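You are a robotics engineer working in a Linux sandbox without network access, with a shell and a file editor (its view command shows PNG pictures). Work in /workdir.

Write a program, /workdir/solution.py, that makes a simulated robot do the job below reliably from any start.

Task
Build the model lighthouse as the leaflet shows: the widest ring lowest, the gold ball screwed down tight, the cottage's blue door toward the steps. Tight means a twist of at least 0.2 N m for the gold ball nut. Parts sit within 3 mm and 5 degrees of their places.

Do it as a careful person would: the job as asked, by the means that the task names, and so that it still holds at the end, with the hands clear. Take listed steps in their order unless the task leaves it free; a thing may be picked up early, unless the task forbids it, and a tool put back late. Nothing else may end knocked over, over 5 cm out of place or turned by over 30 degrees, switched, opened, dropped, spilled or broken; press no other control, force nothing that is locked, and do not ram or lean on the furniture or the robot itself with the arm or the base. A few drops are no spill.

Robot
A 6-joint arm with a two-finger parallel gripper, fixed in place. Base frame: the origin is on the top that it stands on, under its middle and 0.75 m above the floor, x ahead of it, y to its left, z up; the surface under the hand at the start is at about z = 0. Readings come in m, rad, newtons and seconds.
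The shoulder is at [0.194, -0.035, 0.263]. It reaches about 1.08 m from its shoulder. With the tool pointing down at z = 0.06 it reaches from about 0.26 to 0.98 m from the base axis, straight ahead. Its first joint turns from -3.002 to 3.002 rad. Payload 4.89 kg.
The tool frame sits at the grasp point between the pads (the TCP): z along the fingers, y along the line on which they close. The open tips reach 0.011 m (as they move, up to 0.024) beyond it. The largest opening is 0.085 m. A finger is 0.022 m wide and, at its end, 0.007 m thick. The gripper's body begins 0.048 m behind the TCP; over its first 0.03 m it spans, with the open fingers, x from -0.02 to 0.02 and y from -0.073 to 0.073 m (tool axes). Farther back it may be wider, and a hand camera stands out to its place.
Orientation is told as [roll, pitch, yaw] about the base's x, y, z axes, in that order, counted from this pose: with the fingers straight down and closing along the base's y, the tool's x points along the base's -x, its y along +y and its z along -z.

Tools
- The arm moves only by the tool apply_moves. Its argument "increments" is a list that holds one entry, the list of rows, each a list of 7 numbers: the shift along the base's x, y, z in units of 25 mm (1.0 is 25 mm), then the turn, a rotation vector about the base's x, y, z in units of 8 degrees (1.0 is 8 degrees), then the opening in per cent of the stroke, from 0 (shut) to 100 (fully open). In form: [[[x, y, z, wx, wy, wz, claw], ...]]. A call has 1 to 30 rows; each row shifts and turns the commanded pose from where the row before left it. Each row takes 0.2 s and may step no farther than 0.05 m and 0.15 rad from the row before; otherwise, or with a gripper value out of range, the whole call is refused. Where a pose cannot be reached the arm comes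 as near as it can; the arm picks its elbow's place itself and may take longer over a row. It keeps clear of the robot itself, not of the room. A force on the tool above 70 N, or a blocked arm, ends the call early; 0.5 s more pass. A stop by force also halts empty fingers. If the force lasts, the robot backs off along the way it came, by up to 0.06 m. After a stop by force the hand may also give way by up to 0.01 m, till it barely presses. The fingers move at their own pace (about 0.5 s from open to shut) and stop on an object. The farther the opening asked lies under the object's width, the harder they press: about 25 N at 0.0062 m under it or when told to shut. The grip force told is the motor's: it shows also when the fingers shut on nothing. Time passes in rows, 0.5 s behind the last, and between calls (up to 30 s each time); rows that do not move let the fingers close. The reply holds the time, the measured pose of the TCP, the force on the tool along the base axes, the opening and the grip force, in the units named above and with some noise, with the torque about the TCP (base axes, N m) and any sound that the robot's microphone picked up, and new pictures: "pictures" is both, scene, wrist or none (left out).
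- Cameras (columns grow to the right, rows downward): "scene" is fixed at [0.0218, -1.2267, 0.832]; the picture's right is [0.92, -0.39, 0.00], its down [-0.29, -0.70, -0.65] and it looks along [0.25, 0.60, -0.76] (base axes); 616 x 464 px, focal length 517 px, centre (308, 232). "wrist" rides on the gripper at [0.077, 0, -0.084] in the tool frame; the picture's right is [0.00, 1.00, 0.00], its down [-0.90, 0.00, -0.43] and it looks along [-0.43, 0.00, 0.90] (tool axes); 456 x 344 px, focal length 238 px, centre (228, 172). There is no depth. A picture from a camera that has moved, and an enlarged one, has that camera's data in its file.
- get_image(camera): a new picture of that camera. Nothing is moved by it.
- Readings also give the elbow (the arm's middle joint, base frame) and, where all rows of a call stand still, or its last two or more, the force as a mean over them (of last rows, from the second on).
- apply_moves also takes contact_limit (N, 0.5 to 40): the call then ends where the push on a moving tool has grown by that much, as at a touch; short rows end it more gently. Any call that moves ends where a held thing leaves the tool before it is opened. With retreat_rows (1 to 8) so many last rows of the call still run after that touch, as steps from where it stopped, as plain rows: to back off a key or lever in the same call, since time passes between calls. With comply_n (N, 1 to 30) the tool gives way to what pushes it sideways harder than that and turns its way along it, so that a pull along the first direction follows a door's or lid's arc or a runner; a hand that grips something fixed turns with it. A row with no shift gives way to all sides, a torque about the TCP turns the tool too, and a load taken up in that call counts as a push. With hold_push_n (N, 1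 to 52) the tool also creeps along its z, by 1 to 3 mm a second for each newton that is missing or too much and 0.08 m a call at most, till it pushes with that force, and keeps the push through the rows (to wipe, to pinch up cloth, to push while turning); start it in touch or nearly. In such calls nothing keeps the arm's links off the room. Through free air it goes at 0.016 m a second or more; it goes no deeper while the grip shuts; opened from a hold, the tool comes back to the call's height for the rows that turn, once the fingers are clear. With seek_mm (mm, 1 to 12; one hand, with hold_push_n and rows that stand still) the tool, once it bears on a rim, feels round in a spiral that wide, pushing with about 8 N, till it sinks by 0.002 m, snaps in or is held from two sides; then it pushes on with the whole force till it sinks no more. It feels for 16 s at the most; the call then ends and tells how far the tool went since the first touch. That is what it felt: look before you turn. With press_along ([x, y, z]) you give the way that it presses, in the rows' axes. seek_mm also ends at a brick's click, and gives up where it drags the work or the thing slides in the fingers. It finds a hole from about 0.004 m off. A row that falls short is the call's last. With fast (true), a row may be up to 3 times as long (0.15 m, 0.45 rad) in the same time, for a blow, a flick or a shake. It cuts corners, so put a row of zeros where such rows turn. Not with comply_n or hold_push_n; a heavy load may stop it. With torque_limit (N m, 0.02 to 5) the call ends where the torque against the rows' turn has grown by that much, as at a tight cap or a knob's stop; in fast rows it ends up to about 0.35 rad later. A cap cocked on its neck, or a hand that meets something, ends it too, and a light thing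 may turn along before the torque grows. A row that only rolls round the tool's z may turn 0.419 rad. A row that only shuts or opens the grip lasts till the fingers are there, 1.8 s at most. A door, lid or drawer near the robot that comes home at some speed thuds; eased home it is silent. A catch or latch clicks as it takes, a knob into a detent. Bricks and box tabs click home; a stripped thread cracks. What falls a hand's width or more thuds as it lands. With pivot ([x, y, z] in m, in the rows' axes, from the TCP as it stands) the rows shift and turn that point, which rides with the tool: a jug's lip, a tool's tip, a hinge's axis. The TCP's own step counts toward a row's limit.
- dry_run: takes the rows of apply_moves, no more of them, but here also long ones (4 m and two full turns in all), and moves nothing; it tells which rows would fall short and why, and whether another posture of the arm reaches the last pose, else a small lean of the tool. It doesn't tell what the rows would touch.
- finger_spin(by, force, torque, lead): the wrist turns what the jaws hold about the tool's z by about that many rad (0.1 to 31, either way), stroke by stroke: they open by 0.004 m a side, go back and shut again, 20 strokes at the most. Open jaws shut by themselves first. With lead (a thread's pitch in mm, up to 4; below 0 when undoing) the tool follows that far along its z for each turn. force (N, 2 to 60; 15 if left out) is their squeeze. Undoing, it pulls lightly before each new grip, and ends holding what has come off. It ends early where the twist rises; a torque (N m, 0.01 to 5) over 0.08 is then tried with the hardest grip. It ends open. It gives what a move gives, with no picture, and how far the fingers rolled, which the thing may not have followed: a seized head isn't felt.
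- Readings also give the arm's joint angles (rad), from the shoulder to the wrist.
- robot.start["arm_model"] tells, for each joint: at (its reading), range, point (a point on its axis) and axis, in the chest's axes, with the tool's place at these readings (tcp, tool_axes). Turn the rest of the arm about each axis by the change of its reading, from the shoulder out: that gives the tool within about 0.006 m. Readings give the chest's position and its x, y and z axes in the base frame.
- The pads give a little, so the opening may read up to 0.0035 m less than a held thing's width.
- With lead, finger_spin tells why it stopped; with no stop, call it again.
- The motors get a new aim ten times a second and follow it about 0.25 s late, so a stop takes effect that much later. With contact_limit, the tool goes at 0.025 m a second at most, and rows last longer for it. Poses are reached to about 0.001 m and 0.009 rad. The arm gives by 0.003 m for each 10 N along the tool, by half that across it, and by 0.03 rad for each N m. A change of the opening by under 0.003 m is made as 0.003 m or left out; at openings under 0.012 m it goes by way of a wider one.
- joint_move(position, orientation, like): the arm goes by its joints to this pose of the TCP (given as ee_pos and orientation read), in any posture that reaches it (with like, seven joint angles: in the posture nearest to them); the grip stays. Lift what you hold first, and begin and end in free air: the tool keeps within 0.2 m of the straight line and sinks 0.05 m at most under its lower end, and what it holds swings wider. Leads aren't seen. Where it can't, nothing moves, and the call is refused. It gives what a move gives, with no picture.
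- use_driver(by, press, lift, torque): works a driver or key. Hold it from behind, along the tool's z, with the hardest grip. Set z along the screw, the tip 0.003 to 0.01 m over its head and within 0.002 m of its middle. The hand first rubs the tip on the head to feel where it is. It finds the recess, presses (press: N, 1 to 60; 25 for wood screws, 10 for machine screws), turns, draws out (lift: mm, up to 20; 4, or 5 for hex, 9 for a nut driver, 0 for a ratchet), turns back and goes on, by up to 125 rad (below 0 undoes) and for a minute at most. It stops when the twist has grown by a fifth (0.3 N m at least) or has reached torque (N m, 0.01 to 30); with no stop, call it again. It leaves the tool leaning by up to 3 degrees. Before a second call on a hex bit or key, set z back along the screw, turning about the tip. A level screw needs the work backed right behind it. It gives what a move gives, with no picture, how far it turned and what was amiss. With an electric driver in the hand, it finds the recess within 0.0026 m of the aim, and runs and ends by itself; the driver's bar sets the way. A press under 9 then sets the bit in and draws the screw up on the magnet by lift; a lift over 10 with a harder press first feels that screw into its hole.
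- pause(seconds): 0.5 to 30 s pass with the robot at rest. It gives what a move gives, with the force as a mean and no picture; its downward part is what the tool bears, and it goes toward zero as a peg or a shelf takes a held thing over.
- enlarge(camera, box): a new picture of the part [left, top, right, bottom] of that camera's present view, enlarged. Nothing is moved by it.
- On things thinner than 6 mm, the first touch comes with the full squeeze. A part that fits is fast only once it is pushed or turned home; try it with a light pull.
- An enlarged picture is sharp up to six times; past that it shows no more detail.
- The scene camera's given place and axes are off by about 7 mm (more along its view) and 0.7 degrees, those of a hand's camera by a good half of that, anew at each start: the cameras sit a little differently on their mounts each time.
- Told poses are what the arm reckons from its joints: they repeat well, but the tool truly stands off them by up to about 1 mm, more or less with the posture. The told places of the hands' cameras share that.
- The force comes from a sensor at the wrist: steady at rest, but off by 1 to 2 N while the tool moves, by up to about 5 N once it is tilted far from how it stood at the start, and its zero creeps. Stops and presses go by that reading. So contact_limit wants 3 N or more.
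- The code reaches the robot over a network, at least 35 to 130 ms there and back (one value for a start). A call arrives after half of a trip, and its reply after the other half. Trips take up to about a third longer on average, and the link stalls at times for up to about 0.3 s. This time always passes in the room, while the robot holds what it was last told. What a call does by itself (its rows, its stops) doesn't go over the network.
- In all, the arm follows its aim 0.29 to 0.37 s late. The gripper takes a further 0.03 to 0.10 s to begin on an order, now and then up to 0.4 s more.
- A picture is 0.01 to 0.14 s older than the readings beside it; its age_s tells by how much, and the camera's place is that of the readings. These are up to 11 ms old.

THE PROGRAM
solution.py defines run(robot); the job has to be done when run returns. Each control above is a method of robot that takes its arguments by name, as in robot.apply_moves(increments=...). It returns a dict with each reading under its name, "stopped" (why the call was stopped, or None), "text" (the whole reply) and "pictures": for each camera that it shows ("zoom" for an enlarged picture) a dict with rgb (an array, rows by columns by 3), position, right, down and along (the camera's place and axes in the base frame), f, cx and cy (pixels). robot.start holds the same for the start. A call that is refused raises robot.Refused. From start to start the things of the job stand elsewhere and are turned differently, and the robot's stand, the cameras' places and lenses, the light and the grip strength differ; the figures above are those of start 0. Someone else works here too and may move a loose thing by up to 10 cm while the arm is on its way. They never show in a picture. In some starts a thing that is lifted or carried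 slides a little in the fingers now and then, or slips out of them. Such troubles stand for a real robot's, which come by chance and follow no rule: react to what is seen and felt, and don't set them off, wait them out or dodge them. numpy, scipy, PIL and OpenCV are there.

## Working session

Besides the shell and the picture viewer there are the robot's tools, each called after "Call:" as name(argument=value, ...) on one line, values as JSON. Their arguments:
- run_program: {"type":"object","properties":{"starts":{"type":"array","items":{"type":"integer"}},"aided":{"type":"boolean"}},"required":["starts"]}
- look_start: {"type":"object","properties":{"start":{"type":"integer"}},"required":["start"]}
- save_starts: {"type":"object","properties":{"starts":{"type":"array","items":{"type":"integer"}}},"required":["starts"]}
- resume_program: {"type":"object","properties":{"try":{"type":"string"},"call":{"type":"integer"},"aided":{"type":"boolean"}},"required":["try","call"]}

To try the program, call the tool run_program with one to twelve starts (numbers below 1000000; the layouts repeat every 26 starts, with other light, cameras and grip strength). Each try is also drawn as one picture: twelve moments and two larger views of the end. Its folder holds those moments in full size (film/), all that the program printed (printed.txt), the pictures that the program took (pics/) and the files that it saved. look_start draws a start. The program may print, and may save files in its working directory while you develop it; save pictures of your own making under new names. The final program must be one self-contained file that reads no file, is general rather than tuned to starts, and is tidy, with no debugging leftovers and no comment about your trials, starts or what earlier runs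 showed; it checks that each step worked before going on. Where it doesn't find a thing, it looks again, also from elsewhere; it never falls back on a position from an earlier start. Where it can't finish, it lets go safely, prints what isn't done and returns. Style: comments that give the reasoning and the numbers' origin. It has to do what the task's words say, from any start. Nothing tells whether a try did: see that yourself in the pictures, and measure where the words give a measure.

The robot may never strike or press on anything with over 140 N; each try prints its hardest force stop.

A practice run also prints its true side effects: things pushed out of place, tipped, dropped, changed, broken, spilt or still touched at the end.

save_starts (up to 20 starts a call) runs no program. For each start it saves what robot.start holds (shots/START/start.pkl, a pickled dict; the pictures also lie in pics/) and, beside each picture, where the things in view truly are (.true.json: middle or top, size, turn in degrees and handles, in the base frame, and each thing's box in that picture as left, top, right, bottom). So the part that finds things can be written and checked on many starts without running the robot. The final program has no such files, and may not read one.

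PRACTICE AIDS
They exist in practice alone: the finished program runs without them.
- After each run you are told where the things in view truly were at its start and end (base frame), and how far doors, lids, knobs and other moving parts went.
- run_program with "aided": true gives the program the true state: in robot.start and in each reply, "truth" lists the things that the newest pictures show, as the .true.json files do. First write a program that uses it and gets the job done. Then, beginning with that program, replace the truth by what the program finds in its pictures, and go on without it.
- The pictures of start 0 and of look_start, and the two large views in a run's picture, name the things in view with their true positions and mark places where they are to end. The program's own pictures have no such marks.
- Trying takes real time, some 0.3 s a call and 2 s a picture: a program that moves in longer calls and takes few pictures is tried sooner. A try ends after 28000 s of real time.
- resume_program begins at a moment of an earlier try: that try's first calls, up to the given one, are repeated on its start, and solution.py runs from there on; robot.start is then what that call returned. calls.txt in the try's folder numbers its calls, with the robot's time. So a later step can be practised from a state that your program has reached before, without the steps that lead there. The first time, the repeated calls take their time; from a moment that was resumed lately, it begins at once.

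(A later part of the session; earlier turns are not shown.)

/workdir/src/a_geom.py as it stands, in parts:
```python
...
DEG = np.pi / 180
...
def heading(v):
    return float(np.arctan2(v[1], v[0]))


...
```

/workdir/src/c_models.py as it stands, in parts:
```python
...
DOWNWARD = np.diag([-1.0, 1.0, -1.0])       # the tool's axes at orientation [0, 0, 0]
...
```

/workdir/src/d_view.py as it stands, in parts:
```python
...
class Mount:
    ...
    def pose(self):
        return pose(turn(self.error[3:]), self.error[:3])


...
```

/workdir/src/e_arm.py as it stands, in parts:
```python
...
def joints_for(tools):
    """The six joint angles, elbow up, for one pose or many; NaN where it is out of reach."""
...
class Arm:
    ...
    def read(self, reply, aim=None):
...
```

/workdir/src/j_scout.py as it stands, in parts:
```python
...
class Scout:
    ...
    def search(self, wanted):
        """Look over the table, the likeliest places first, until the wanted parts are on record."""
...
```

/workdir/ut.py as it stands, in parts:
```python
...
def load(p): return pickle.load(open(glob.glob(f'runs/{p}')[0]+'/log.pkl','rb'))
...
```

```bash
cd /workdir && cat src/c_models.py
```

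```text
# ----------------------------------------------------------------------------
# The hand and the kit. Sizes are in mm, measured from close pictures; a part's
# origin is the middle of its underside.
# ----------------------------------------------------------------------------

STROKE = 0.085
CAMERA_AT = np.array([0.077, 0.0, -0.084])
CAMERA_AXES = np.array([[0, 1, 0], unit([-0.90, 0, -0.43]), unit([-0.43, 0, 0.90])]).T
DOWNWARD = np.diag([-1.0, 1.0, -1.0])       # the tool's axes at orientation [0, 0, 0]
PAD_HALF_WIDTH, PAD_LENGTH = 11 * MM, 37.5 * MM


def fingertip(opening):
    """How far the tips reach beyond the TCP: they swing on 57 mm links, 11.5 mm out when open."""
    return np.sqrt(0.057 ** 2 - (opening / 2 - 5.2 * MM) ** 2) - 31.6 * MM


def pointing(azimuth, lean=0.0):
    """The tool's axes with its camera looking toward `azimuth`. Leaning lowers the camera."""
    return turn(azimuth * UP) @ turn(-lean * EY) @ DOWNWARD


class Hand:
    """The gripper and its camera at one opening, in the tool's frame."""

    def __init__(self, opening):
        y, tip = opening / 2 / MM, fingertip(opening) / MM
        fingers, body = [], []
        for s in (-1, 1):
            pad = (s * y, s * (y + 6.5))
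            fingers += [box((-11, 11), pad, (tip - 37.5, tip - 2.5)) + box((-8.5, 8.5), pad, (tip,)),
                        box((-7.5, 7.5), (s * y, s * (y + 13)), (tip - 40, tip - 6))]
            body += [box((-19.5, 19.5), (s * (y + 3), s * (y + 19)), (tip - 37,))
                     + box((-13.5, 13.5), (s * (y + 31),), (tip - 45, tip - 57))
                     + box((-19.5, 19.5), (s * 12, s * 68), (-72, -90))]
        body += [box((-20, 20), (-22, 22), (-48,)) + box((-30, 30), (-41, 41), (-82, -98)),
                 [r * level(a) + z * UP for a in np.arange(12) * np.pi / 6 for r, z in ((39, -92), (46, -200))],
                 box((-54, -31), (-17, 17), (-119, -81)),
                 [(x, s, z) for s in (-13, 13) for x, z in ((69, -90), (87, -81), (97, -104), (76, -114))],
                 [(x, s, z) for s in (-7, 7) for x, z in ((35, -112), (70, -98), (76, -112), (37, -126))]]
        blocks = [Block(corners) for corners in fingers + body]
        self.hulls = [block.hull() for block in blocks]
        # Points 5 mm apart cannot straddle the 8 mm rod. The body keeps 3 mm more room than the fingers.
        skins = [block.skin(5 * MM) for block in blocks]
        points = np.vstack(skins)
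        spare = np.repeat([0] * len(fingers) + [3 * MM] * len(body), [len(skin) for skin in skins])
        keep = np.unique(np.round(points / (5 * MM)), axis=0, return_index=True)[1]
        keep = keep[np.min([hull.distance(points[keep]) for hull in self.hulls], axis=0) > -MM]
        corners = np.vstack([block.corners for block in blocks])
        corner_spare = np.repeat([0] * len(fingers) + [3 * MM] * len(body), [len(b.corners) for b in blocks])
        self.fine = np.c_[np.vstack([points[keep], corners]), np.r_[spare[keep], corner_spare]]
        # For a quick first sifting: the corners, and the middle plane that the rod would cross.
        middle = keep[(np.abs(points[keep, 1]) < 2.5 * MM) & (points[keep, 2] > -0.125)]
        self.rough = np.c_[np.vstack([points[middle], corners]), np.r_[spare[middle], corner_spare]]


@functools.lru_cache(None)
def _hand(millimetres):
    return Hand(millimetres * MM)


def hand(opening):
    return _hand(int(round(min(opening, STROKE) / MM)))


HAND_CORNERS = np.array([(*p, 1) for p in hand(STROKE).rough[ConvexHull(hand(STROKE).rough[:, :3]).vertices, :3]])


class Grip:
    """Where the tool stands in a part's frame, the part's width there, and how poor the hold is."""

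    def __init__(self, tool, width, flaw):
        self.tool, self.width, self.flaw = tool, width, flaw


def side_grips(width, band, azimuths=(0,), leans=(0, 15, 25, 35, 42, 50, 65, 90, 115, 135)):
    """Grips across a part, whose sides can be held between the two heights of `band` (mm).

    The pads meet the part along an upright line; the more of it they cover (up to 14 mm), and
    the nearer it runs to their middle, the firmer the hold."""
    low, high = np.array(band) * MM
    line = np.linspace(low, high, 40)
    wanted = min(14 * MM, high - low)
    tip, grips = fingertip(width * MM), []
    for lean in np.unique(np.r_[leans, np.negative(leans)]) * DEG:
        rot = pointing(0, lean)
        for across, height in itertools.product((0, -5 * MM, 5 * MM), np.arange(low - 6 * MM, high + 4 * MM, 2 * MM)):
            tool = pose(rot, height * UP - rot @ [across, 0, tip - 9 * MM * np.sin(lean) ** 2])
            x, _, z = apply(inverse(tool), line[:, None] * UP).T
            covered = (high - low) * np.mean((np.abs(x) < PAD_HALF_WIDTH - MM) & (z < tip - 0.5 * MM))
            if covered > 0.5 * wanted:
                flaw = 3 * max(1 - covered / wanted, 0) + 60 * abs(across) + 0.5 * abs(lean)
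                grips += [Grip(pose(turn(a * DEG * UP)) @ tool, width * MM, flaw) for a in azimuths]
    return grips


def chimney_grips(roof):
    """Grips by the chimney, with the tips 1 mm clear of the roof. They keep the arm higher than any other."""
    tips = np.vstack([hand(opening).fine[:, :3] for opening in (8 * MM, 20 * MM)])
    return [Grip(grip.tool, grip.width, grip.flaw + 1) for grip in side_grips(8, (23, 33), (0, 90), (0, 15, 20, 25, 35))
            if roof.hull().distance(apply(grip.tool, tips)).min() > MM]


def end_grips(height):
    """The grip by both ends, which only serves to move a lying part out of a corner."""
    rot = np.c_[EY, UP, EX]
    return [Grip(pose(rot, height * MM / 2 * UP - (fingertip(height * MM) - 6 * MM) * EX), height * MM, 3.0)]


class Kind:
    """One piece of the kit.

    seat: where it belongs in the rock's frame (mm). alike: turns that leave it as it was.
    rests: the directions (own frame) that can point down when it lies on the table, upright first.
    sure: the share of its edges that a true match shows at the least; less on dark, clear or shiny things."""

    def __init__(self, name, shape, colour, seat=(0, 0, 0), grips=(), alike=None, rests=(-UP,), sure=0.58):
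        self.name, self.shape, self.colour, self.sure = name, shape, colour, sure
        self.seat = pose(None, np.array(seat) * MM)
        self.grips = sorted(grips, key=lambda grip: grip.flaw)
        self.alike = np.array(ALL_ROUND if alike is None else alike)
        self.round = len(self.alike) >= len(ALL_ROUND)
        self.rests = unit(rests)
        self.height = self.shape.outer[:, 2].max()

    def resting(self, rot, spot, floor=0.0):
        """The pose, turned so, with its middle over the spot and its lowest point on the floor."""
        at = np.r_[spot[:2], 0] - rot @ self.shape.middle
        at[2] = floor - (self.shape.outer @ rot[2]).min()
        return pose(rot, at)

    def __str__(self):
        return self.name


def middle_of(kind, where):
    return apply(where, kind.shape.middle)


def tilt_of(kind, where):
    """How far the part is from standing upright."""
    return float(np.arccos(min((where @ kind.alike)[:, 2, 2].max(), 1)))


ALL_ROUND = [pose(turn(a * UP)) for a in np.arange(24) * 15 * DEG]
HALF_ROUND = ALL_ROUND[::12]
BORE = 4.5
ROCK_TOP, ROD_TOP, RING_HEIGHT = 24, 223, 26
DECK = ROCK_TOP + 5 * RING_HEIGHT           # where the gallery stands
PLINTH_AT = (95, -0.6)


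def ring_kind(k, name, colour):
    """The tower tapers by 2.3 mm in radius from ring to ring."""
    foot, top = 30.05 - 2.3 * k, 27.45 - 2.3 * k
    shape = Shape(Lathe([(BORE, 0), (foot - 0.7, 0), (foot, 0.8), (top, RING_HEIGHT), (BORE, RING_HEIGHT)]))
    return Kind(name, shape, colour, (0, 0, ROCK_TOP + k * RING_HEIGHT), side_grips(2 * foot - 1, (2, 25)),
                rests=[-UP, (1, 0, 0.1), UP])


def cottage_shape():
    walls = [box((-26, 26), (15, 19), (0, 30)), box((-26, 26), (-19, -15), (0, 30)),
             box((22, 26), (-19, 19), (0, 30)), box((-26, -22), (-19, 19), (0, 30))]
    edges = [side for x, y in ((26, 19), (22, 15)) for z in (0, 30)
             for side in loop([(x, y, z), (-x, y, z), (-x, -y, z), (x, -y, z)])]
    edges += [((x, y, 0), (x, y, 30)) for x in (-26, 26) for y in (-19, 19)]
    return Shape(*[Block(wall, shown=lambda a, b: False) for wall in walls], Lines(edges))


def either_way_up(height):
    return ALL_ROUND + [pose(turn(np.pi * EY), height * MM * UP) @ spin for spin in ALL_ROUND]


RINGS = [ring_kind(k, name + " ring", name.split()[1]) for k, name in enumerate(
    ["widest white", "wide red", "middle white", "narrow red", "narrowest white"])]
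COTTAGE = Kind("cottage", cottage_shape(), "white", (*PLINTH_AT, ROCK_TOP),
               side_grips(38, (2, 29), (0, 180)) + side_grips(52, (2, 29), (90, 270)),
               ALL_ROUND[:1], [-UP, EY, -EY, EX, -EX, UP])
GABLED = Block(box((-29, 29), (-22, 22), (6, 11)) + box((-29, 29), (0,), (25,)))
COTTAGE_ROOF = Kind("cottage roof",
                    Shape(GABLED, Block(box((-4, 4), (-4, 4), (20, 33))), Block(box((-21, 21), (-14, 14), (0, 6.5)))),
                    "brick", (*PLINTH_AT, ROCK_TOP + 24),
                    side_grips(58, (7, 20), (90,)) + side_grips(44, (6, 11), leans=(0, 15, 25)) + chimney_grips(GABLED),
                    HALF_ROUND, [-UP, EX, (0, 0.77, 0.63)], sure=0.5)
GALLERY = Kind("gallery",
               Shape(Lathe([(BORE, 0), (27.5, 0), (28.5, 1.2), (28.5, 4.1), (15.2, 4.1), (13.65, 8), (BORE, 8)]),
                     Lathe([(26.7, 13.8), (28.5, 13.8), (28.5, 15.2), (26.7, 15.2)])),
               "dark", (0, 0, DECK), side_grips(57, (2, 15)), rests=[-UP, EX, UP], sure=0.38)
LENS = Kind("lens", Shape(Lathe([(BORE, 0), (9.4, 0), (10.2, 2), (10.2, 22), (9.4, 24), (BORE, 24)], step=1.2 * MM)),
            "yellow", (0, 0, DECK + 9), side_grips(20.4, (2, 23)) + end_grips(24),
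            either_way_up(24), [-UP, EX], sure=0.5)
GLASS = Kind("lantern glass", Shape(Lathe([(16, 0), (18.9, 0), (18.9, 3), (18.9, 29), (18.9, 32), (16, 32)])),
             "glass", (0, 0, DECK + 5), side_grips(37.8, (2, 31)), either_way_up(32), [-UP, EX], sure=0.42)
ROUND_ROOF = Kind("round roof", Shape(Lathe([(BORE, 0), (23.3, 0), (24, 0.8), (24, 7.8), (9.35, 21), (BORE, 21)])),
                  "red", (0, 0, DECK + 36.7), side_grips(48, (2, 7.5)), rests=[-UP, (0.67, 0, 0.74), UP])
NUT = Kind("gold ball nut",
           Shape(Lathe([(0, 20), (4, 12), (4, 0), (9, 0), (9, 2.7), (11.2, 3.5), (13, 7.9), (13, 14.5),
                        (11.3, 18.2), (7.7, 21.1), (0, 23)], crease=55 * DEG, step=1.2 * MM)),
           "gold", (0, 0, DECK + 57.7), side_grips(26, (7, 15.5)) + end_grips(23),
           rests=[(np.sin(a), 0, -np.cos(a)) for a in np.array([0, 60, 87, 116, 148]) * DEG], sure=0.45)

# The leaflet's steps 2 to 13; step 1 is the rock, which stands ready.
PARTS = [COTTAGE, COTTAGE_ROOF, *RINGS, GALLERY, LENS, GLASS, ROUND_ROOF, NUT]

# The rock's origin is under its rod, with x toward the plinth and the steps on the -y side.
ROCK_BODY = Block([(x, y, ROCK_TOP) for x, y in [
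    (-52, 7.5), (-13, 46.3), (20, 49), (88, 42.8), (138.8, 12.5), (143.8, -11.3), (117.8, -53.8), (60.6, -78),
    (32.5, -80.6), (-32, -58.4), (-51, -14.4)]] + [(x, y, 0) for x, y in [
        (-66, 4), (-64, -17), (-41, -62), (34, -89), (100, -66), (131, -56), (154.5, -7), (147, 19), (92, 50),
        (24, 56.6), (-15, 53.5), (-27, 49)]], step=5 * MM)
PLINTH = Block([(PLINTH_AT[0] + x, PLINTH_AT[1] + y, z) for x, y, z in
                box((-20.4, 20.4), (-13.4, 13.4), (31,)) + box((-21.6, 21.6), (-14.6, 14.6), (ROCK_TOP, 29.3))],
               step=1.5 * MM)
STEPS = Block(box((82.7, 106.7), (-80.4, -60), (23.7,)) + box((82.7, 106.7), (-93, -60), (0, 8)),
              shown=lambda a, b: False)
TOP_STEP = Lines(loop([(82.7, -70, 23.7), (82.7, -80.4, 23.7), (106.7, -80.4, 23.7), (106.7, -61, 23.7)])[:3])


def rod_from(height):
    """The rod above that height: M8, with a chamfered end 6 mm across."""
    return Lathe([(0, height), (4, height), (4, ROD_TOP - 2.7), (3.03, ROD_TOP), (0, ROD_TOP)],
                 crease=60 * DEG, step=1.5 * MM if height > DECK else 4 * MM, floor=False)


ROCK = Kind("rock", Shape(ROCK_BODY, PLINTH, STEPS, TOP_STEP, rod_from(ROCK_TOP), grain=6 * MM), "grey",
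            alike=ALL_ROUND[:1])
ROCK_MARKS = Shape(PLINTH, TOP_STEP, rod_from(ROCK_TOP), grain=6 * MM)     # its crisp features
ROCK_BASE, PLINTH_ALONE = Shape(ROCK_BODY, grain=20 * MM), Shape(PLINTH)
ROD_END = Shape(rod_from(ROD_TOP - 25))
ROCK_HULLS = [ROCK_BODY.hull(), PLINTH.hull(), STEPS.hull(), Shape(rod_from(ROCK_TOP)).hull]

BOARD_TOP = 8 * MM
BOARD = Kind("board", Shape(Block(box((-130, 130), (-90, 90), (0, 8)), 6 * MM, lambda a, b: min(a[2], b[2]) > 7),
                            grain=20 * MM), "board", alike=HALF_ROUND)


def beyond_board(board, points):
    return (np.abs(apply(inverse(board), points)) - BOARD.shape.outer.max(0))[:, :2].max(1)


# The leaflet's origin is the middle of its lower edge; it leans away along x.
LEAFLET_BODY = Block([(x, y, z) for y in (-210, 210) for x, z in ((0, 0), (0, 3), (191, 266), (195, 266), (195, 0))],
                     8 * MM, lambda a, b: all(p[0] < 192 and p[2] > 1 for p in (a, b)))
LEAFLET = Kind("leaflet", Shape(LEAFLET_BODY, grain=40 * MM), "print", alike=ALL_ROUND[:1])
```

```bash
cd /workdir && cat > w8.py <<'E'
exec(open('bl.py').read())
L=load('020_start63')
for n,name,kw,r in L['calls']:
    if n in(199,200,201,203): print(n,r['text'])
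for p in sorted(glob.glob('runs/020_start*')):
    L=load(p[5:]); prev=None; out=[]
    for n,name,kw,r in L['calls']:
        if 'seek_mm' in kw:
            out.append('%d:%.0fmm/%.1fs%s'%(n,(prev['ee_pos'][2]-r['ee_pos'][2])*1e3,r['time']-prev['time'],'*' if r['stopped'] else ''))
        if 'ee_pos' in r: prev=r
    print(p[9:],' '.join(out))
E
OMP_NUM_THREADS=1 timeout 200 python3 w8.py
```

```text
199 time: 377.6
ee_pos: [0.2693, -0.5657, 0.2503]
orientation: [0.0, -0.616, -1.334]
ft_force: [-0.2, -1.6, 0.1]
wrist_torque: [0.15, 0.19, -0.09]
opening: 0.0483
grip_force: 27.5
joint angles: [-1.473, 0.227, 0.0, 2.164, 3.002, 1.491, -0.115]
elbow: [0.0759, -0.0942, 0.6772]
joints allow a turn about the tool's z of: [3.142, -2.793]
chest position: [0.0001, -0.0001, 0.2632]
chest axes: [[1.0, 0.0, 0.0], [0.0, 1.0, 0.0], [0.0, 0.0, 1.0]]
stopped in row 1: the force on the tool changed by as much as was asked; the commanded pose now lies on the row's line, as far along as the tool got
200 time: 379.3
ee_pos: [0.2684, -0.5654, 0.2349]
orientation: [0.0, -0.612, -1.334]
ft_force: [-1.1, 1.6, -0.9]
wrist_torque: [0.18, 0.12, -0.09]
opening: 0.0483
grip_force: 27.3
joint angles: [-1.477, 0.258, 0.0, 2.178, 3.044, 1.489, -0.117]
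elbow: [0.0769, -0.1069, 0.674]
joints allow a turn about the tool's z of: [3.142, -2.793]
chest position: [0.0001, -0.0001, 0.2632]
chest axes: [[1.0, 0.0, 0.0], [0.0, 1.0, 0.0], [0.0, 0.0, 1.0]]
stopped in row 2: the force on the tool changed by as much as was asked; the commanded pose now lies on the row's line, as far along as the tool got
201 time: 381.7
ee_pos: [0.269, -0.5654, 0.2031]
orientation: [0.0, -0.616, -1.333]
ft_force: [-1.4, 0.1, -0.5]
wrist_torque: [0.19, 0.03, 0.0]
opening: 0.0483
grip_force: 27.2
joint angles: [-1.475, 0.332, 0.0, 2.201, 3.143, 1.489, -0.115]
elbow: [0.08, -0.1368, 0.6649]
joints allow a turn about the tool's z of: [3.142, -2.793]
chest position: [0.0001, -0.0001, 0.2632]
chest axes: [[1.0, 0.0, 0.0], [0.0, 1.0, 0.0], [0.0, 0.0, 1.0]]
stopped in row 3: the force on the tool changed by as much as was asked; the commanded pose now lies on the row's line, as far along as the tool got
203 time: 394.8
ee_pos: [0.2691, -0.5655, 0.1572]
orientation: [0.0, -0.616, -1.333]
ft_force: [-2.3, 2.8, 2.9]
mean force: [-1.44, 2.77, 2.35]
wrist_torque: [0.23, 0.01, 0.01]
opening: 0.048
grip_force: 27.6
joint angles: [-1.475, 0.447, 0.0, 2.22, 3.278, 1.489, -0.115]
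elbow: [0.085, -0.182, 0.646]
joints allow a turn about the tool's z of: [3.142, -2.793]
chest position: [0.0001, -0.0001, 0.2632]
chest axes: [[1.0, 0.0, 0.0], [0.0, 1.0, 0.0], [0.0, 0.0, 1.0]]
heard: thud
start107 145:79mm/11.0s 182:14mm/5.9s* 187:60mm/11.0s 252:75mm/10.3s 286:77mm/10.1s 322:59mm/10.9s*
start125 195:79mm/11.8s 230:13mm/5.3s* 235:23mm/19.4s 272:78mm/10.4s 384:8mm/6.1s* 524:8mm/12.2s*
start56 360:8mm/5.1s*
start59 139:79mm/9.6s 227:14mm/5.9s* 232:80mm/13.1s 327:68mm/21.2s 384:36mm/19.9s
start62 146:14mm/5.8s* 151:80mm/9.7s 187:73mm/14.0s 227:80mm/11.4s 263:11mm/7.8s* 329:55mm/10.0s*
start63 133:80mm/11.3s 167:80mm/9.5s 203:46mm/13.1s 239:80mm/16.2s 306:68mm/13.6s* 412:13mm/6.7s*
start64 203:14mm/6.3s* 267:80mm/11.5s 353:46mm/8.3s* 421:30mm/9.2s* 459:5mm/14.9s*
start69 149:65mm/11.1s 183:65mm/10.5s 218:80mm/9.7s 253:75mm/12.9s 558:5mm/8.9s*
start70 160:15mm/7.5s* 196:62mm/11.0s 234:38mm/14.9s* 271:76mm/10.8s 386:55mm/10.7s*
start71 141:33mm/13.2s 178:66mm/13.1s 213:79mm/12.4s 248:77mm/10.3s 315:55mm/9.0s*
start74 141:80mm/10.6s 177:80mm/12.8s 214:80mm/12.7s 253:79mm/13.0s 321:69mm/11.1s
start76 223:36mm/13.0s 258:64mm/10.2s 295:79mm/10.3s 333:74mm/10.0s 369:73mm/10.2s 403:55mm/20.1s* 558:0mm/17.4s 565:0mm/17.4s 572:14mm/16.4s* 633:5mm/11.5s*
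```

```bash
cd /workdir && sed -n '/== gold/,$p' runs/020_start56/notes.txt; for s in 59 62 70 76; do echo ---- $s; sed -n '/== gold/,$p' runs/020_start$s/notes.txt | cut -c1-170; done
```

```text
== gold ball nut call 432 t 777.1
inspect gold ball nut 0.69 [474.1, -794.0, 14.2] tilt 82.47 [0.1, -0.8, 0.8]
   vs truth [-0.9, -0.0, 1.1] tilt 85
restage [376.2, -691.1, 0.0] gold ball nut 0.9 0.0 lean -50 tip [-4.0, 0.0, 9.6] flaw 0.44 cost 0.37 open 12
  before 0.87 1.0 [-2.2, -0.4, 0.6] 0.04
  shut 25.6 26.0 22.1 [0.2, -0.5, 0.7] [0.1, 0.0, -0.2]
  first 0.83 [-0.0, -0.3, 1.6] depth 1.3 [-0.5 -0.7 -0.6]
  hold 0.48 0.84 [-2.4, -0.1, 1.9] across 0.8 turned 10.93 opening 25.6
  hold 0.54 0.91 [1.6, 0.3, -1.4] across 0.5 turned 9.76 opening 25.6
  set down [0.5, 0.3, 2.1] [1.3, 0.3, 0.7]
MISHAP call 455 there is no place to look from
MISHAP call 455 there is no place to look from
MISHAP call 455 there is no place to look from
MISHAP call 455 there is no place to look from
MISHAP call 455 there is no place to look from
MISHAP call 455 there is no place to look from
MISHAP call 455 there is no place to look from
MISHAP call 455 there is no place to look from
MISHAP call 455 there is no place to look from
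---- 59
== gold ball nut call 453 t 878.6
inspect gold ball nut 0.76 [873.9, -456.6, 18.1] tilt 0.0 [-0.1, -0.2, -1.4]
   vs truth [-1.1, 0.4, -1.9] tilt 0
restage [765.3, -283.0, 0.0] gold ball nut 0.9 0.0 lean 15 tip [0.2, 0.0, 6.4] flaw 0.13 cost 0.19 open 12
  before 0.86 1.0 [0.3, 1.0, 0.7] 0.09
  shut 26.0 26.0 40.1 [0.0, -0.4, 1.0] [0.2, -0.2, 0.7]
  first 0.78 [1.7, 0.6, -3.6] depth -3.9 [ 1.4 -1.2 -0.4]
   #468 stopped in row 4: the held thing left the tool; the commanded pose is now the measured one
MISHAP call 468 it slipped out of the fingers
  spot [877.8, -458.0] [('gold ball nut', 0.97)]
  scan [867.6, -450.6] 728 1
  spot [876.9, -600.0] []
inspect gold ball nut 0.81 [871.3, -459.1, 19.3] tilt 0.0 [0.6, -0.3, 0.2]
   vs truth [-0.7, 0.8, -0.7] tilt 0
restage [765.3, -283.0, 0.0] gold ball nut 0.9 0.0 lean 15 tip [0.2, 0.0, 6.4] flaw 0.13 cost 0.03 open 12
  before 0.85 1.0 [0.6, -0.2, -0.2] 0.01
  shut 25.6 26.0 40.0 [0.0, -0.9, 1.1] [0.3, 0.0, 0.1]
  first 0.81 [0.3, 0.3, -1.3] depth -1.2 [ 0.8 -0.2 -0.2]
  hold 0.64 0.78 [1.2, 0.2, -2.0] across 0.3 turned 1.34 opening 25.6
   #491 stopped in row 8: the held thing left the tool; the commanded pose is now the measured one
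   #491 ['heard: thud']
MISHAP call 491 it slipped out of the fingers
   #491 TRUTH moved gold ball nut [0.938, -0.391, 0.021] -> [0.941, -0.392, 0.02] yaw -43.0 -36.0 tilt 0
  spot [938.1, -394.0] [('gold ball nut', 0.92)]
  scan [833.6, -379.2] 716 1
inspect gold ball nut 0.78 [940.1, -391.4, 18.4] tilt 0.0 [0.9, -0.1, -1.2]
   vs truth [-0.9, 0.6, -1.6] tilt 0
restage [765.3, -283.0, 0.0] gold ball nut 0.9 0.0 lean 15 tip [0.2, 0.0, 6.4] flaw 0.13 cost 0.32 open 12
  before 0.73 1.0 [-0.3, 0.3, 0.7] 0.06
  shut 25.2 26.0 38.0 [0.2, -0.7, 0.7] [-0.5, 0.1, 0.6]
  first 0.77 [1.5, 0.8, -3.6] depth -3.7 [ 1.3 -1.  -0.3]
  hold 0.71 0.71 [-0.0, -0.1, -0.0] across 0.1 turned 0.0 opening 25.2
  hold 0.55 0.8 [-0.3, -0.5, 0.1] across 0.6 turned 8.84 opening 25.2
  set down [0.3, -0.1, 0.1] [-0.1, -0.3, 0.3]
inspect gold ball nut 0.71 [765.6, -282.5, 11.9] tilt 0.0 [-0.0, -0.2, -0.6]
   vs truth [-0.4, 1.5, -0.1] tilt 0
plan gold ball nut 0.9 0.0 lean 0 tip [0.0, 0.0, 5.0] flaw 0.00 cost 0.01 open 12
  before 0.77 0.91 [-0.8, -0.1, 1.0] 0.06
  shut 25.6 26.0 43.0 [-0.3, -0.2, 0.6] [0.1, 0.1, 0.5]
  first 0.78 [0.2, 0.3, -0.3] depth -0.4 [ 0.4 -1.9  0. ]
  hold 0.7 0.7 [-0.0, -0.0, -0.0] across 0.0 turned 0.0 opening 25.6
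  sight 0.76 0.71 [0.3, -0.8, 0.7] 0.0 [0.4, 0.1, 1.0]
  hold 0.64 0.76 [0.4, 0.1, -1.3] across 0.5 turned 1.46 opening 25.6
  hold 0.64 0.71 [0.2, 0.0, -0.9] across 0.3 turned 1.88 opening 25.6
  down True left 0.6 [0.3, 0.3] [-0.3, -0.2, 0.9] 25.6
  spin [0.8, 0.0, 6.4] ['fingers rolled: 18.326', 'strokes: 7'] 1103.3
  spin [1.1, 0.8, 2.9] ['fingers rolled: 15.708', 'strokes: 6'] 1164.8
  spin [1.3, 1.1, 1.6] ['strokes: 4', 'stopped: the twist at the wrist rose to the torque asked for'] 1198.1
  seated 0.76 1.0 [-1.2, 1.8, 0.5] 0.64 0.64
---- 62
== gold ball nut call 431 t 803.2
  spot [336.2, -889.0] [('gold ball nut', 0.97)]
inspect gold ball nut 0.78 [322.4, -887.2, 18.7] tilt 0.0 [0.3, -0.0, -1.3]
   vs truth [0.4, -0.2, -1.3] tilt 0
restage [407.4, -439.2, 0.0] gold ball nut 0.9 0.0 lean 15 tip [0.2, 0.0, 6.4] flaw 0.13 cost 0.07 open 12
  before 0.81 1.0 [0.7, -0.0, 0.9] 0.09
  shut 25.9 26.0 41.2 [1.2, 0.2, 0.9] [0.2, 0.0, -0.2]
  first 0.72 [1.9, -0.1, -3.1] depth -3.6 [ 0.1 -0.4 -0. ]
  hold 0.81 0.81 [-0.0, 0.0, 0.0] across 0.0 turned 0.0 opening 25.9
   #449 stopped in row 12: the held thing left the tool; the commanded pose is now the measured one
   #449 ['heard: thud']
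MISHAP call 449 it slipped out of the fingers
  spot [431.7, -514.9] [('gold ball nut', 0.48)]
  scan [401.1, -459.5] 711 1
  spot [534.5, -543.0] []
  spot [511.9, -555.7] []
  spot [511.9, -521.8] []
inspect gold ball nut 0.51 [429.7, -515.5, 13.4] tilt 88.66 [0.8, -0.1, 1.1]
   vs truth [-0.3, 0.5, 0.4] tilt 90
restage [395.9, -439.2, 12.6] gold ball nut 0.9 0.0 lean 90 tip [9.0, 0.0, 15.0] flaw 0.79 cost 0.19 open 12
  before 0.6 1.0 [-0.1, -0.3, 0.1] 0.1
  shut 25.3 26.0 37.2 [0.4, 0.9, 0.2] [0.4, -0.3, -0.1]
  first 0.67 [0.8, 0.1, -1.6] depth -1.8 [-0.   1.3  0.7]
   #472 stopped in row 4: the held thing left the tool; the commanded pose is now the measured one
MISHAP call 472 it slipped out of the fingers
   #472 TRUTH moved gold ball nut [0.47, -0.504, 0.013] -> [0.471, -0.507, 0.013] yaw 14.0 45.0 tilt 116
  spot [470.9, -507.8] [('gold ball nut', 0.64)]
  scan [433.4, -505.1] 697 1
  spot [470.2, -574.8] []
inspect gold ball nut 0.59 [469.7, -507.1, 14.6] tilt 116.0 [0.4, -0.2, 0.6]
   vs truth [-1.3, -0.1, 1.5] tilt 116
restage [395.9, -439.2, 12.6] gold ball nut 0.9 0.0 lean -90 tip [-9.0, 0.0, 9.0] flaw 0.79 cost 0.37 open 12
  before 0.68 1.0 [-0.6, -0.5, -0.1] 0.06
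  shut 25.3 26.0 37.5 [1.3, 1.3, 1.9] [-0.6, 0.1, 0.3]
  first 0.78 [1.5, 0.3, -1.2] depth -1.8 [0.  1.  0.6]
  hold 0.62 0.79 [-0.6, -0.2, 1.3] across 0.3 turned 1.24 opening 25.3
  hold 0.73 0.73 [0.1, 0.1, 0.1] across 0.1 turned 0.0 opening 25.3
  set down [0.0, -0.8, 2.0] [1.1, -0.3, 0.5]
inspect gold ball nut 0.62 [406.5, -441.0, 13.8] tilt 87.0 [0.7, 1.1, -0.4]
   vs truth [-0.5, -0.0, 0.8] tilt 90
restage [407.4, -439.2, 0.0] gold ball nut 0.9 0.0 lean -65 tip [-6.7, 0.0, 13.9] flaw 0.57 cost 0.04 open 12
  before 0.68 1.0 [0.4, 1.7, 0.0] 0.05
  shut 25.3 26.0 35.2 [1.7, -0.2, 1.0] [0.7, -0.1, -0.1]
  first 0.87 [0.6, 0.0, -0.4] depth -0.7 [0.4 0.7 0.8]
  hold 0.82 0.82 [-0.1, 0.0, -0.1] across 0.2 turned 0.0 opening 25.3
  hold 0.58 0.88 [-1.2, 0.3, 0.8] across 0.6 turned 9.06 opening 25.3
  set down [-0.1, 0.6, -0.1] [1.0, 3.3, -2.7]
inspect gold ball nut 0.74 [406.8, -437.4, 12.1] tilt 0.0 [-0.1, -0.7, -1.6]
   vs truth [0.8, 1.6, 0.1] tilt 0
plan gold ball nut 0.9 0.0 lean 0 tip [0.0, 0.0, 5.0] flaw 0.00 cost 0.00 open 12
  before 0.89 0.91 [-0.3, -0.9, 1.1] 0.06
  shut 25.6 26.0 35.1 [0.5, 0.1, 0.9] [-0.5, 0.1, 0.1]
  first 0.77 [0.5, 0.2, -0.6] depth -0.8 [ 0.6 -2.3  0. ]
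  hold 0.73 0.73 [0.1, -0.0, 0.0] across 0.1 turned 0.0 opening 25.6
  sight 0.76 0.74 [-0.4, -0.3, 0.8] 0.0 [0.0, 0.1, 0.9]
  hold 0.74 0.74 [0.1, -0.1, 0.1] across 0.2 turned 0.0 opening 25.6
  hold 0.67 0.67 [0.1, -0.1, 0.1] across 0.2 turned 0.0 opening 25.6
  down True left 0.5 [0.9, 0.1] [1.0, 0.3, 0.4] 25.6
  spin [1.3, -0.8, 5.7] ['fingers rolled: 18.5', 'strokes: 7'] 1078.3
  spin [1.1, 0.1, 3.3] ['fingers rolled: 15.708', 'strokes: 6'] 1140.3
  spin [0.8, -0.1, 2.6] ['strokes: 4', 'stopped: the twist at the wrist rose to the torque asked for'] 1174.2
  seated 0.64 0.95 [-0.8, 1.6, -0.4] 9.4 9.41
---- 70
== gold ball nut call 488 t 925.8
inspect gold ball nut 0.79 [862.9, -471.9, 18.4] tilt 0.0 [0.3, -0.1, -1.6]
   vs truth [0.9, 0.1, -1.6] tilt 0
restage [695.0, -417.5, 0.0] gold ball nut 0.9 0.0 lean 15 tip [0.2, 0.0, 6.4] flaw 0.13 cost 0.11 open 12
  before 0.85 1.0 [-0.3, -0.4, 0.8] 0.1
  shut 25.9 26.0 30.9 [1.0, 0.3, 0.8] [0.1, -0.3, -0.3]
  first 0.84 [2.1, 0.2, -3.0] depth -3.6 [ 1.1 -1.7 -0.3]
  hold 0.68 0.79 [0.0, -0.5, 0.1] across 0.5 turned 0.64 opening 25.9
   #505 stopped in row 10: the held thing left the tool; the commanded pose is now the measured one
MISHAP call 505 it slipped out of the fingers
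  spot [773.0, -284.9] [('gold ball nut', 0.87)]
  scan [698.8, -429.7] 751 1
inspect gold ball nut 0.73 [778.5, -278.0, 12.1] tilt 0.0 [0.9, 0.1, -0.9]
   vs truth [-0.5, 0.9, 0.1] tilt 0
plan gold ball nut 0.9 0.0 lean 0 tip [0.0, 0.0, 5.0] flaw 0.00 cost 0.01 open 12
  before 0.78 0.91 [0.3, 0.3, 0.6] 0.06
  shut 25.9 26.0 30.9 [0.4, 0.3, 0.4] [-0.6, -0.3, 0.2]
  first 0.82 [0.6, -0.0, -0.7] depth -0.9 [ 0.1 -1.1  0. ]
  hold 0.82 0.82 [0.0, -0.0, 0.0] across 0.1 turned 0.0 opening 25.9
  sight 0.86 0.71 [-1.5, -0.6, 0.7] 0.0 [0.4, -0.1, 0.9]
  hold 0.78 0.78 [-0.0, 0.0, -0.0] across 0.0 turned 0.0 opening 25.9
  hold 0.67 0.77 [0.2, 0.2, -0.7] across 0.3 turned 1.79 opening 25.9
  down True left 0.3 [0.2, 0.2] [0.2, -0.3, 0.5] 25.9
  spin [0.9, -0.7, 3.6] ['fingers rolled: 18.326', 'strokes: 7'] 1073.2
  spin [1.2, 0.0, 0.4] ['fingers rolled: 15.708', 'strokes: 6'] 1134.1
  spin [1.8, 0.3, -0.9] ['strokes: 5', 'stopped: the twist at the wrist rose to the torque asked for'] 1176.2
  seated 0.72 1.0 [-0.8, 0.9, 0.9] 1.02 1.02
---- 76
== gold ball nut call 504 t 1050.5
inspect gold ball nut 0.74 [939.1, -287.7, 14.7] tilt 116.0 [0.6, -0.9, 1.4]
   vs truth [-1.9, 0.3, 1.7] tilt 116
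restage [753.8, -283.0, 12.6] gold ball nut 0.9 0.0 lean 115 tip [6.7, 0.0, 8.1] flaw 1.00 cost 0.20 open 12
  before 0.77 1.0 [0.5, -0.6, 0.8] 0.15
  shut 24.5 26.0 24.5 [-0.4, 0.6, 0.7] [-0.3, 0.1, 0.3]
  first 0.78 [0.8, 0.3, 0.1] depth -0.4 [-0.3 -0.1 -0.6]
  hold 0.64 0.72 [-0.8, -0.2, 1.3] across 0.3 turned 0.24 opening 24.5
  hold 0.48 0.71 [-0.9, -0.3, 0.6] across 0.5 turned 0.41 opening 24.5
  set down [-0.1, -0.2, 0.1] [0.0, -0.5, 0.7]
  spot [657.2, -313.5] []
  spot [640.2, -348.8] []
inspect gold ball nut 0.54 [764.2, -284.4, 13.1] tilt 0.0 [-0.2, -1.1, -0.4]
   vs truth [0.1, 0.6, 0.1] tilt 85
plan gold ball nut 0.9 0.0 lean 0 tip [0.0, 0.0, 3.0] flaw 0.00 cost 0.01 open 12
  before 0.36 0.91 [0.3, 0.2, 0.2] 0.01
  shut 22.7 26.0 21.9 [0.1, -0.1, 0.8] [0.4, 0.2, 0.2]
  first 0.59 [-1.3, 0.8, -1.3] depth -0.3 [-1.  -0.5 -0. ]
  hold 0.54 0.54 [0.0, -0.0, 0.0] across 0.0 turned 0.0 opening 22.7
  sight 0.85 0.72 [-0.2, -0.5, 1.0] 0.0 [-0.2, 0.2, 0.5]
  hold 0.35 0.64 [-1.4, -1.2, 1.8] across 1.2 turned 8.94 opening 22.7
  hold 0.34 0.62 [1.3, 0.5, -1.1] across 0.6 turned 10.34 opening 22.7
  hold 0.61 0.61 [-0.1, -0.0, -0.0] across 0.1 turned 0.0 opening 22.7
  down True left 5.0 [0.1, -0.1] [-0.1, -0.3, 2.0] 22.7
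  hold 0.58 0.58 [-0.1, 0.0, -0.0] across 0.1 turned 0.0 opening 22.7
  seek  left 4.8 [0.3, 2.1] [-0.7, -1.6, 5.9] 22.7
  down True left 4.6 [0.4, 0.5] [0.0, 0.9, 2.7] 22.7
  hold 0.59 0.59 [-0.1, 0.0, -0.1] across 0.1 turned 0.0 opening 22.7
  seek  left 4.5 [0.1, -1.6] [1.5, 2.3, 5.7] 22.7
  down True left 4.6 [0.1, -0.8] [0.5, 0.4, 1.7] 22.7
  hold 0.68 0.68 [-0.1, 0.0, -0.0] across 0.1 turned 0.0 opening 22.7
  seek it sank and bears again, or is held from two sides; the commanded pose i left -9.9 [-11.7, 7.2] [-1.0, 0.3, 2.3] 22.7
  down False left -4.9 [-11.7, 7.5] [-0.1, 0.8, 0.4] 22.7
MISHAP call 574 it did not go down onto its seat
  hold 0.58 0.58 [-0.1, 0.0, -0.1] across 0.2 turned 0.0 opening 22.7
  set down [0.1, -0.5, 1.2] [0.2, -0.9, 2.1]
   #579 TRUTH moved gold ball nut [0.479, -0.026, 0.021] -> [0.476, -0.024, 0.021] yaw -16.0 -27.0 tilt 85
  spot [457.2, -98.6] []
  spot [489.8, -12.1] [('gold ball nut', 0.72)]
inspect gold ball nut 0.69 [475.1, -24.2, 20.5] tilt 83.56 [0.6, -0.4, 1.0]
   vs truth [-0.9, -0.2, -0.5] tilt 85
restage [479.9, -9.1, 8.0] gold ball nut 0.9 0.0 lean 25 tip [0.7, 0.0, 7.5] flaw 0.52 cost 0.37 open 12
  before 0.78 1.0 [0.4, -0.3, -1.3] 0.03
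  shut 25.6 26.0 24.8 [2.1, 0.9, 2.9] [-0.1, 0.2, 0.4]
  first 0.74 [2.2, -0.5, -3.2] depth -3.9 [-1.3 -1.3  0.6]
  hold 0.66 0.66 [0.1, 0.1, 0.1] across 0.2 turned 0.0 opening 25.6
  hold 0.65 0.65 [0.2, 0.0, 0.1] across 0.2 turned 0.0 opening 25.6
  set down [0.1, -0.3, 0.3] [0.7, 0.5, 1.3]
inspect gold ball nut 0.87 [478.3, -8.3, 17.9] tilt 0.0 [1.1, -0.5, -2.9]
   vs truth [-0.7, -0.3, -2.1] tilt 0
plan gold ball nut 0.9 0.0 lean 0 tip [0.0, 0.0, 5.0] flaw 0.00 cost 0.06 open 12
  before 0.91 0.91 [0.6, -0.3, 2.1] 0.11
  shut 25.6 26.0 20.0 [0.2, 0.6, 0.4] [0.1, 0.3, -0.1]
  first 0.84 [1.6, -0.1, -1.7] depth -2.3 [ 0.8  3.1 -0. ]
  hold 0.26 0.94 [-1.4, 0.3, 0.4] across 0.9 turned 8.91 opening 25.6
  sight 0.2 0.7 [0.8, 2.9, 0.9] 0.0 [0.0, 0.3, 0.1]
  sight 0.81 0.75 [0.5, -3.3, 2.0] 0.0 [-0.3, -0.2, 0.7]
  hold 0.82 0.82 [-0.0, -0.1, 0.0] across 0.1 turned 0.0 opening 25.6
  hold 0.83 0.83 [0.0, 0.0, 0.0] across 0.1 turned 0.0 opening 25.6
  down True left 2.8 [0.2, 0.0] [0.1, 0.1, 1.1] 25.6
  hold 0.78 0.78 [-0.0, -0.0, -0.0] across 0.0 turned 0.0 opening 25.6
  seek it sank and bears again, or is held from two sides; the commanded pose i left -1.7 [0.5, -1.8] [-0.7, 3.5, 0.9] 25.6
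  down True left -1.7 [0.5, -1.7] [-0.1, 0.4, 0.9] 25.6
  spin [-1.7, 0.1, 3.0] ['fingers rolled: 18.326', 'strokes: 7'] 1381.0
  spin [-2.4, 0.2, -0.8] ['fingers rolled: 15.708', 'strokes: 6'] 1444.2
  spin [-2.0, -0.1, -1.7] ['strokes: 5', 'stopped: the twist at the wrist rose to the torque asked for'] 1488.3
  seated 0.7 1.0 [-2.5, 1.2, 0.7] 1.83 1.83
```

```bash
cd /workdir && cat > w8.py <<'E'
exec(open('bl.py').read())
for p in sorted(glob.glob('runs/020_start*')):
    L=load(p[5:]); out=[]; last=None
    for e in L['log']:
        for t in e['truth'] or []:
            if t['name']=='grey model rock':
                s=(e['kind'],t['centre'][0],t['centre'][1],t['yaw'])
                if last is None or abs(s[3]-last[3])>1.5 or np.hypot(s[1]-last[1],s[2]-last[2])>0.004: out.append('%s:%.0f,%.0f,%.0f'%((s[0] or '')[:12],s[1]*1e3,s[2]*1e3,s[3])); last=s
    print(p[9:],' '.join(out), '| believed yaw %.1f'%(heading(L['log'][-1]['rock'][:3,0])/DEG))
E
OMP_NUM_THREADS=1 timeout 200 python3 w8.py
```

```text
start107 :185,-619,-98 | believed yaw -98.4
start125 :258,-607,177 lens:259,-605,179 | believed yaw 176.9
start56 :241,-538,176 | believed yaw 175.8
start59 :550,-298,-82 gallery:549,-292,-85 lens:552,-284,-85 | believed yaw -82.9
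start62 :233,-633,-81 | believed yaw -81.2
start63 :242,-615,-106 | believed yaw -106.5
start64 :94,-641,134 gold ball nu:96,-647,138 | believed yaw 134.4
start69 :184,-577,54 gold ball nu:180,-577,51 | believed yaw 53.9
start70 :547,-271,-128 | believed yaw -128.8
start71 :156,-570,74 middle white:154,-571,76 | believed yaw 74.4
start74 :600,-326,-132 | believed yaw -133.3
start76 :565,-266,100 gallery:563,-271,99 gold ball nu:561,-274,101 | believed yaw 100.0
```

```bash
cd /workdir && cat > w8.py <<'E'
exec(open('bl.py').read())
L=load('020_start56')
for n,name,kw,r in L['calls'][-12:]:
    if 'ee_pos' in r:
        rot = Rotation.from_euler("xyz", r["orientation"]).as_matrix() @ DOWNWARD
        print(n,name,{k:(v if k!='increments' else len(v[0])) for k,v in kw.items()},r.get('ee_pos'),r.get('orientation'),r.get('stopped'), r.get('joint angles'),joints_for(pose(rot,r['ee_pos'])))
import collections
C=collections.Counter(); 
import re
for f in sorted(glob.glob('runs/0[12]*_start*/notes.txt')):
    cur=None;plan=None
    for l in open(f):
        if l.startswith('=='): cur=l[3:].split(' call')[0]
        if l.startswith(('plan','restage')): plan=re.search(r'lean.*flaw',l)
        if 'shut' in l[:8]: sh=l.split()[1:4]
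        if 'slipped' in l: print(f[5:-10],cur,plan and plan[0],sh)
E
OMP_NUM_THREADS=1 timeout 200 python3 w8.py
```

```text
444 apply_moves {'increments': 4, 'contact_limit': 6} [0.46, -0.7945, 0.0311] [0.002, -0.566, 0.012] None [-1.403, 1.18, 0.0, 0.923, 2.201, 1.012, -1.388] [-1.404  1.18   0.922  2.198  1.012 -1.389]
445 apply_moves {'increments': 1} [0.46, -0.7945, 0.0312] [0.002, -0.566, 0.012] None [-1.403, 1.18, 0.0, 0.923, 2.201, 1.012, -1.388] [-1.404  1.18   0.922  2.198  1.012 -1.389]
447 apply_moves {'increments': 4} [0.4601, -0.7941, 0.0764] [0.002, -0.566, 0.012] None [-1.403, 1.115, 0.0, 0.93, 2.142, 1.012, -1.388] [-1.404  1.115  0.929  2.14   1.012 -1.389]
449 apply_moves {'increments': 25} [0.3702, -0.7019, 0.0755] [-0.01, 0.681, -2.099] None [-1.45, 1.19, 0.0, 0.646, 1.258, 1.19, 0.531] [-1.451  1.191  0.643  1.255  1.19   0.53 ]
451 apply_moves {'increments': 4, 'contact_limit': 4} [0.3689, -0.7032, 0.029] [0.0, 0.834, -2.1] stopped in row 4: the force on the tool changed by as much as was asked; the commanded pose now lies on the row's line, as far along as the tool got [-1.473, 1.384, 0.0, 0.401, 1.058, 1.121, 0.454] [-1.473  1.383  0.403  1.057  1.122  0.453]
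452 apply_moves {'increments': 2, 'contact_limit': 4} [0.3693, -0.7041, 0.0288] [0.004, 0.834, -2.096] stopped in row 2: the force on the tool changed by as much as was asked; the commanded pose now lies on the row's line, as far along as the tool got [-1.473, 1.389, 0.0, 0.393, 1.052, 1.121, 0.45] [-1.473  1.388  0.393  1.053  1.121  0.45 ]
453 apply_moves {'increments': 2, 'contact_limit': 4} [0.3691, -0.7041, 0.0286] [0.007, 0.838, -2.094] stopped in row 2: the force on the tool changed by as much as was asked; the commanded pose now lies on the row's line, as far along as the tool got [-1.475, 1.391, 0.0, 0.387, 1.047, 1.119, 0.447] [-1.474  1.391  0.388  1.048  1.118  0.447]
454 apply_moves {'increments': 1} [0.3691, -0.7041, 0.0285] [0.007, 0.838, -2.094] None [-1.475, 1.391, 0.0, 0.389, 1.049, 1.119, 0.447] [-1.474  1.392  0.388  1.048  1.118  0.447]
455 apply_moves {'increments': 4} [0.3564, -0.7238, 0.0506] [0.009, 0.833, -2.094] None [-1.491, 1.541, 0.0, 0.019, 0.829, 1.129, 0.436] [-1.491    nan    nan    nan  1.129  0.436]
018_start124 wide red ring lean -50 tip [-4.0, 0.0, 14.6] flaw ['51.7', '54.5', '22.4']
020_start125 round roof lean 0 tip [0.0, 0.0, 2.0] flaw ['46.5', '48.0', '31.3']
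020_start56 middle white ring lean 35 tip [1.7, 0.0, 9.6] flaw ['47.6', '49.9', '20.1']
020_start59 wide red ring lean -50 tip [-4.0, 0.0, 12.6] flaw ['52.8', '54.5', '41.7']
020_start59 gold ball nut lean 15 tip [0.2, 0.0, 6.4] flaw ['26.0', '26.0', '40.1']
020_start59 gold ball nut lean 15 tip [0.2, 0.0, 6.4] flaw ['25.6', '26.0', '40.0']
020_start62 gold ball nut lean 15 tip [0.2, 0.0, 6.4] flaw ['25.9', '26.0', '41.2']
020_start62 gold ball nut lean 90 tip [9.0, 0.0, 15.0] flaw ['25.3', '26.0', '37.2']
020_start70 cottage roof lean 15 tip [0.2, 0.0, 5.4] flaw ['44.1', '44.0', '29.9']
020_start70 gold ball nut lean 15 tip [0.2, 0.0, 6.4] flaw ['25.9', '26.0', '30.9']
```

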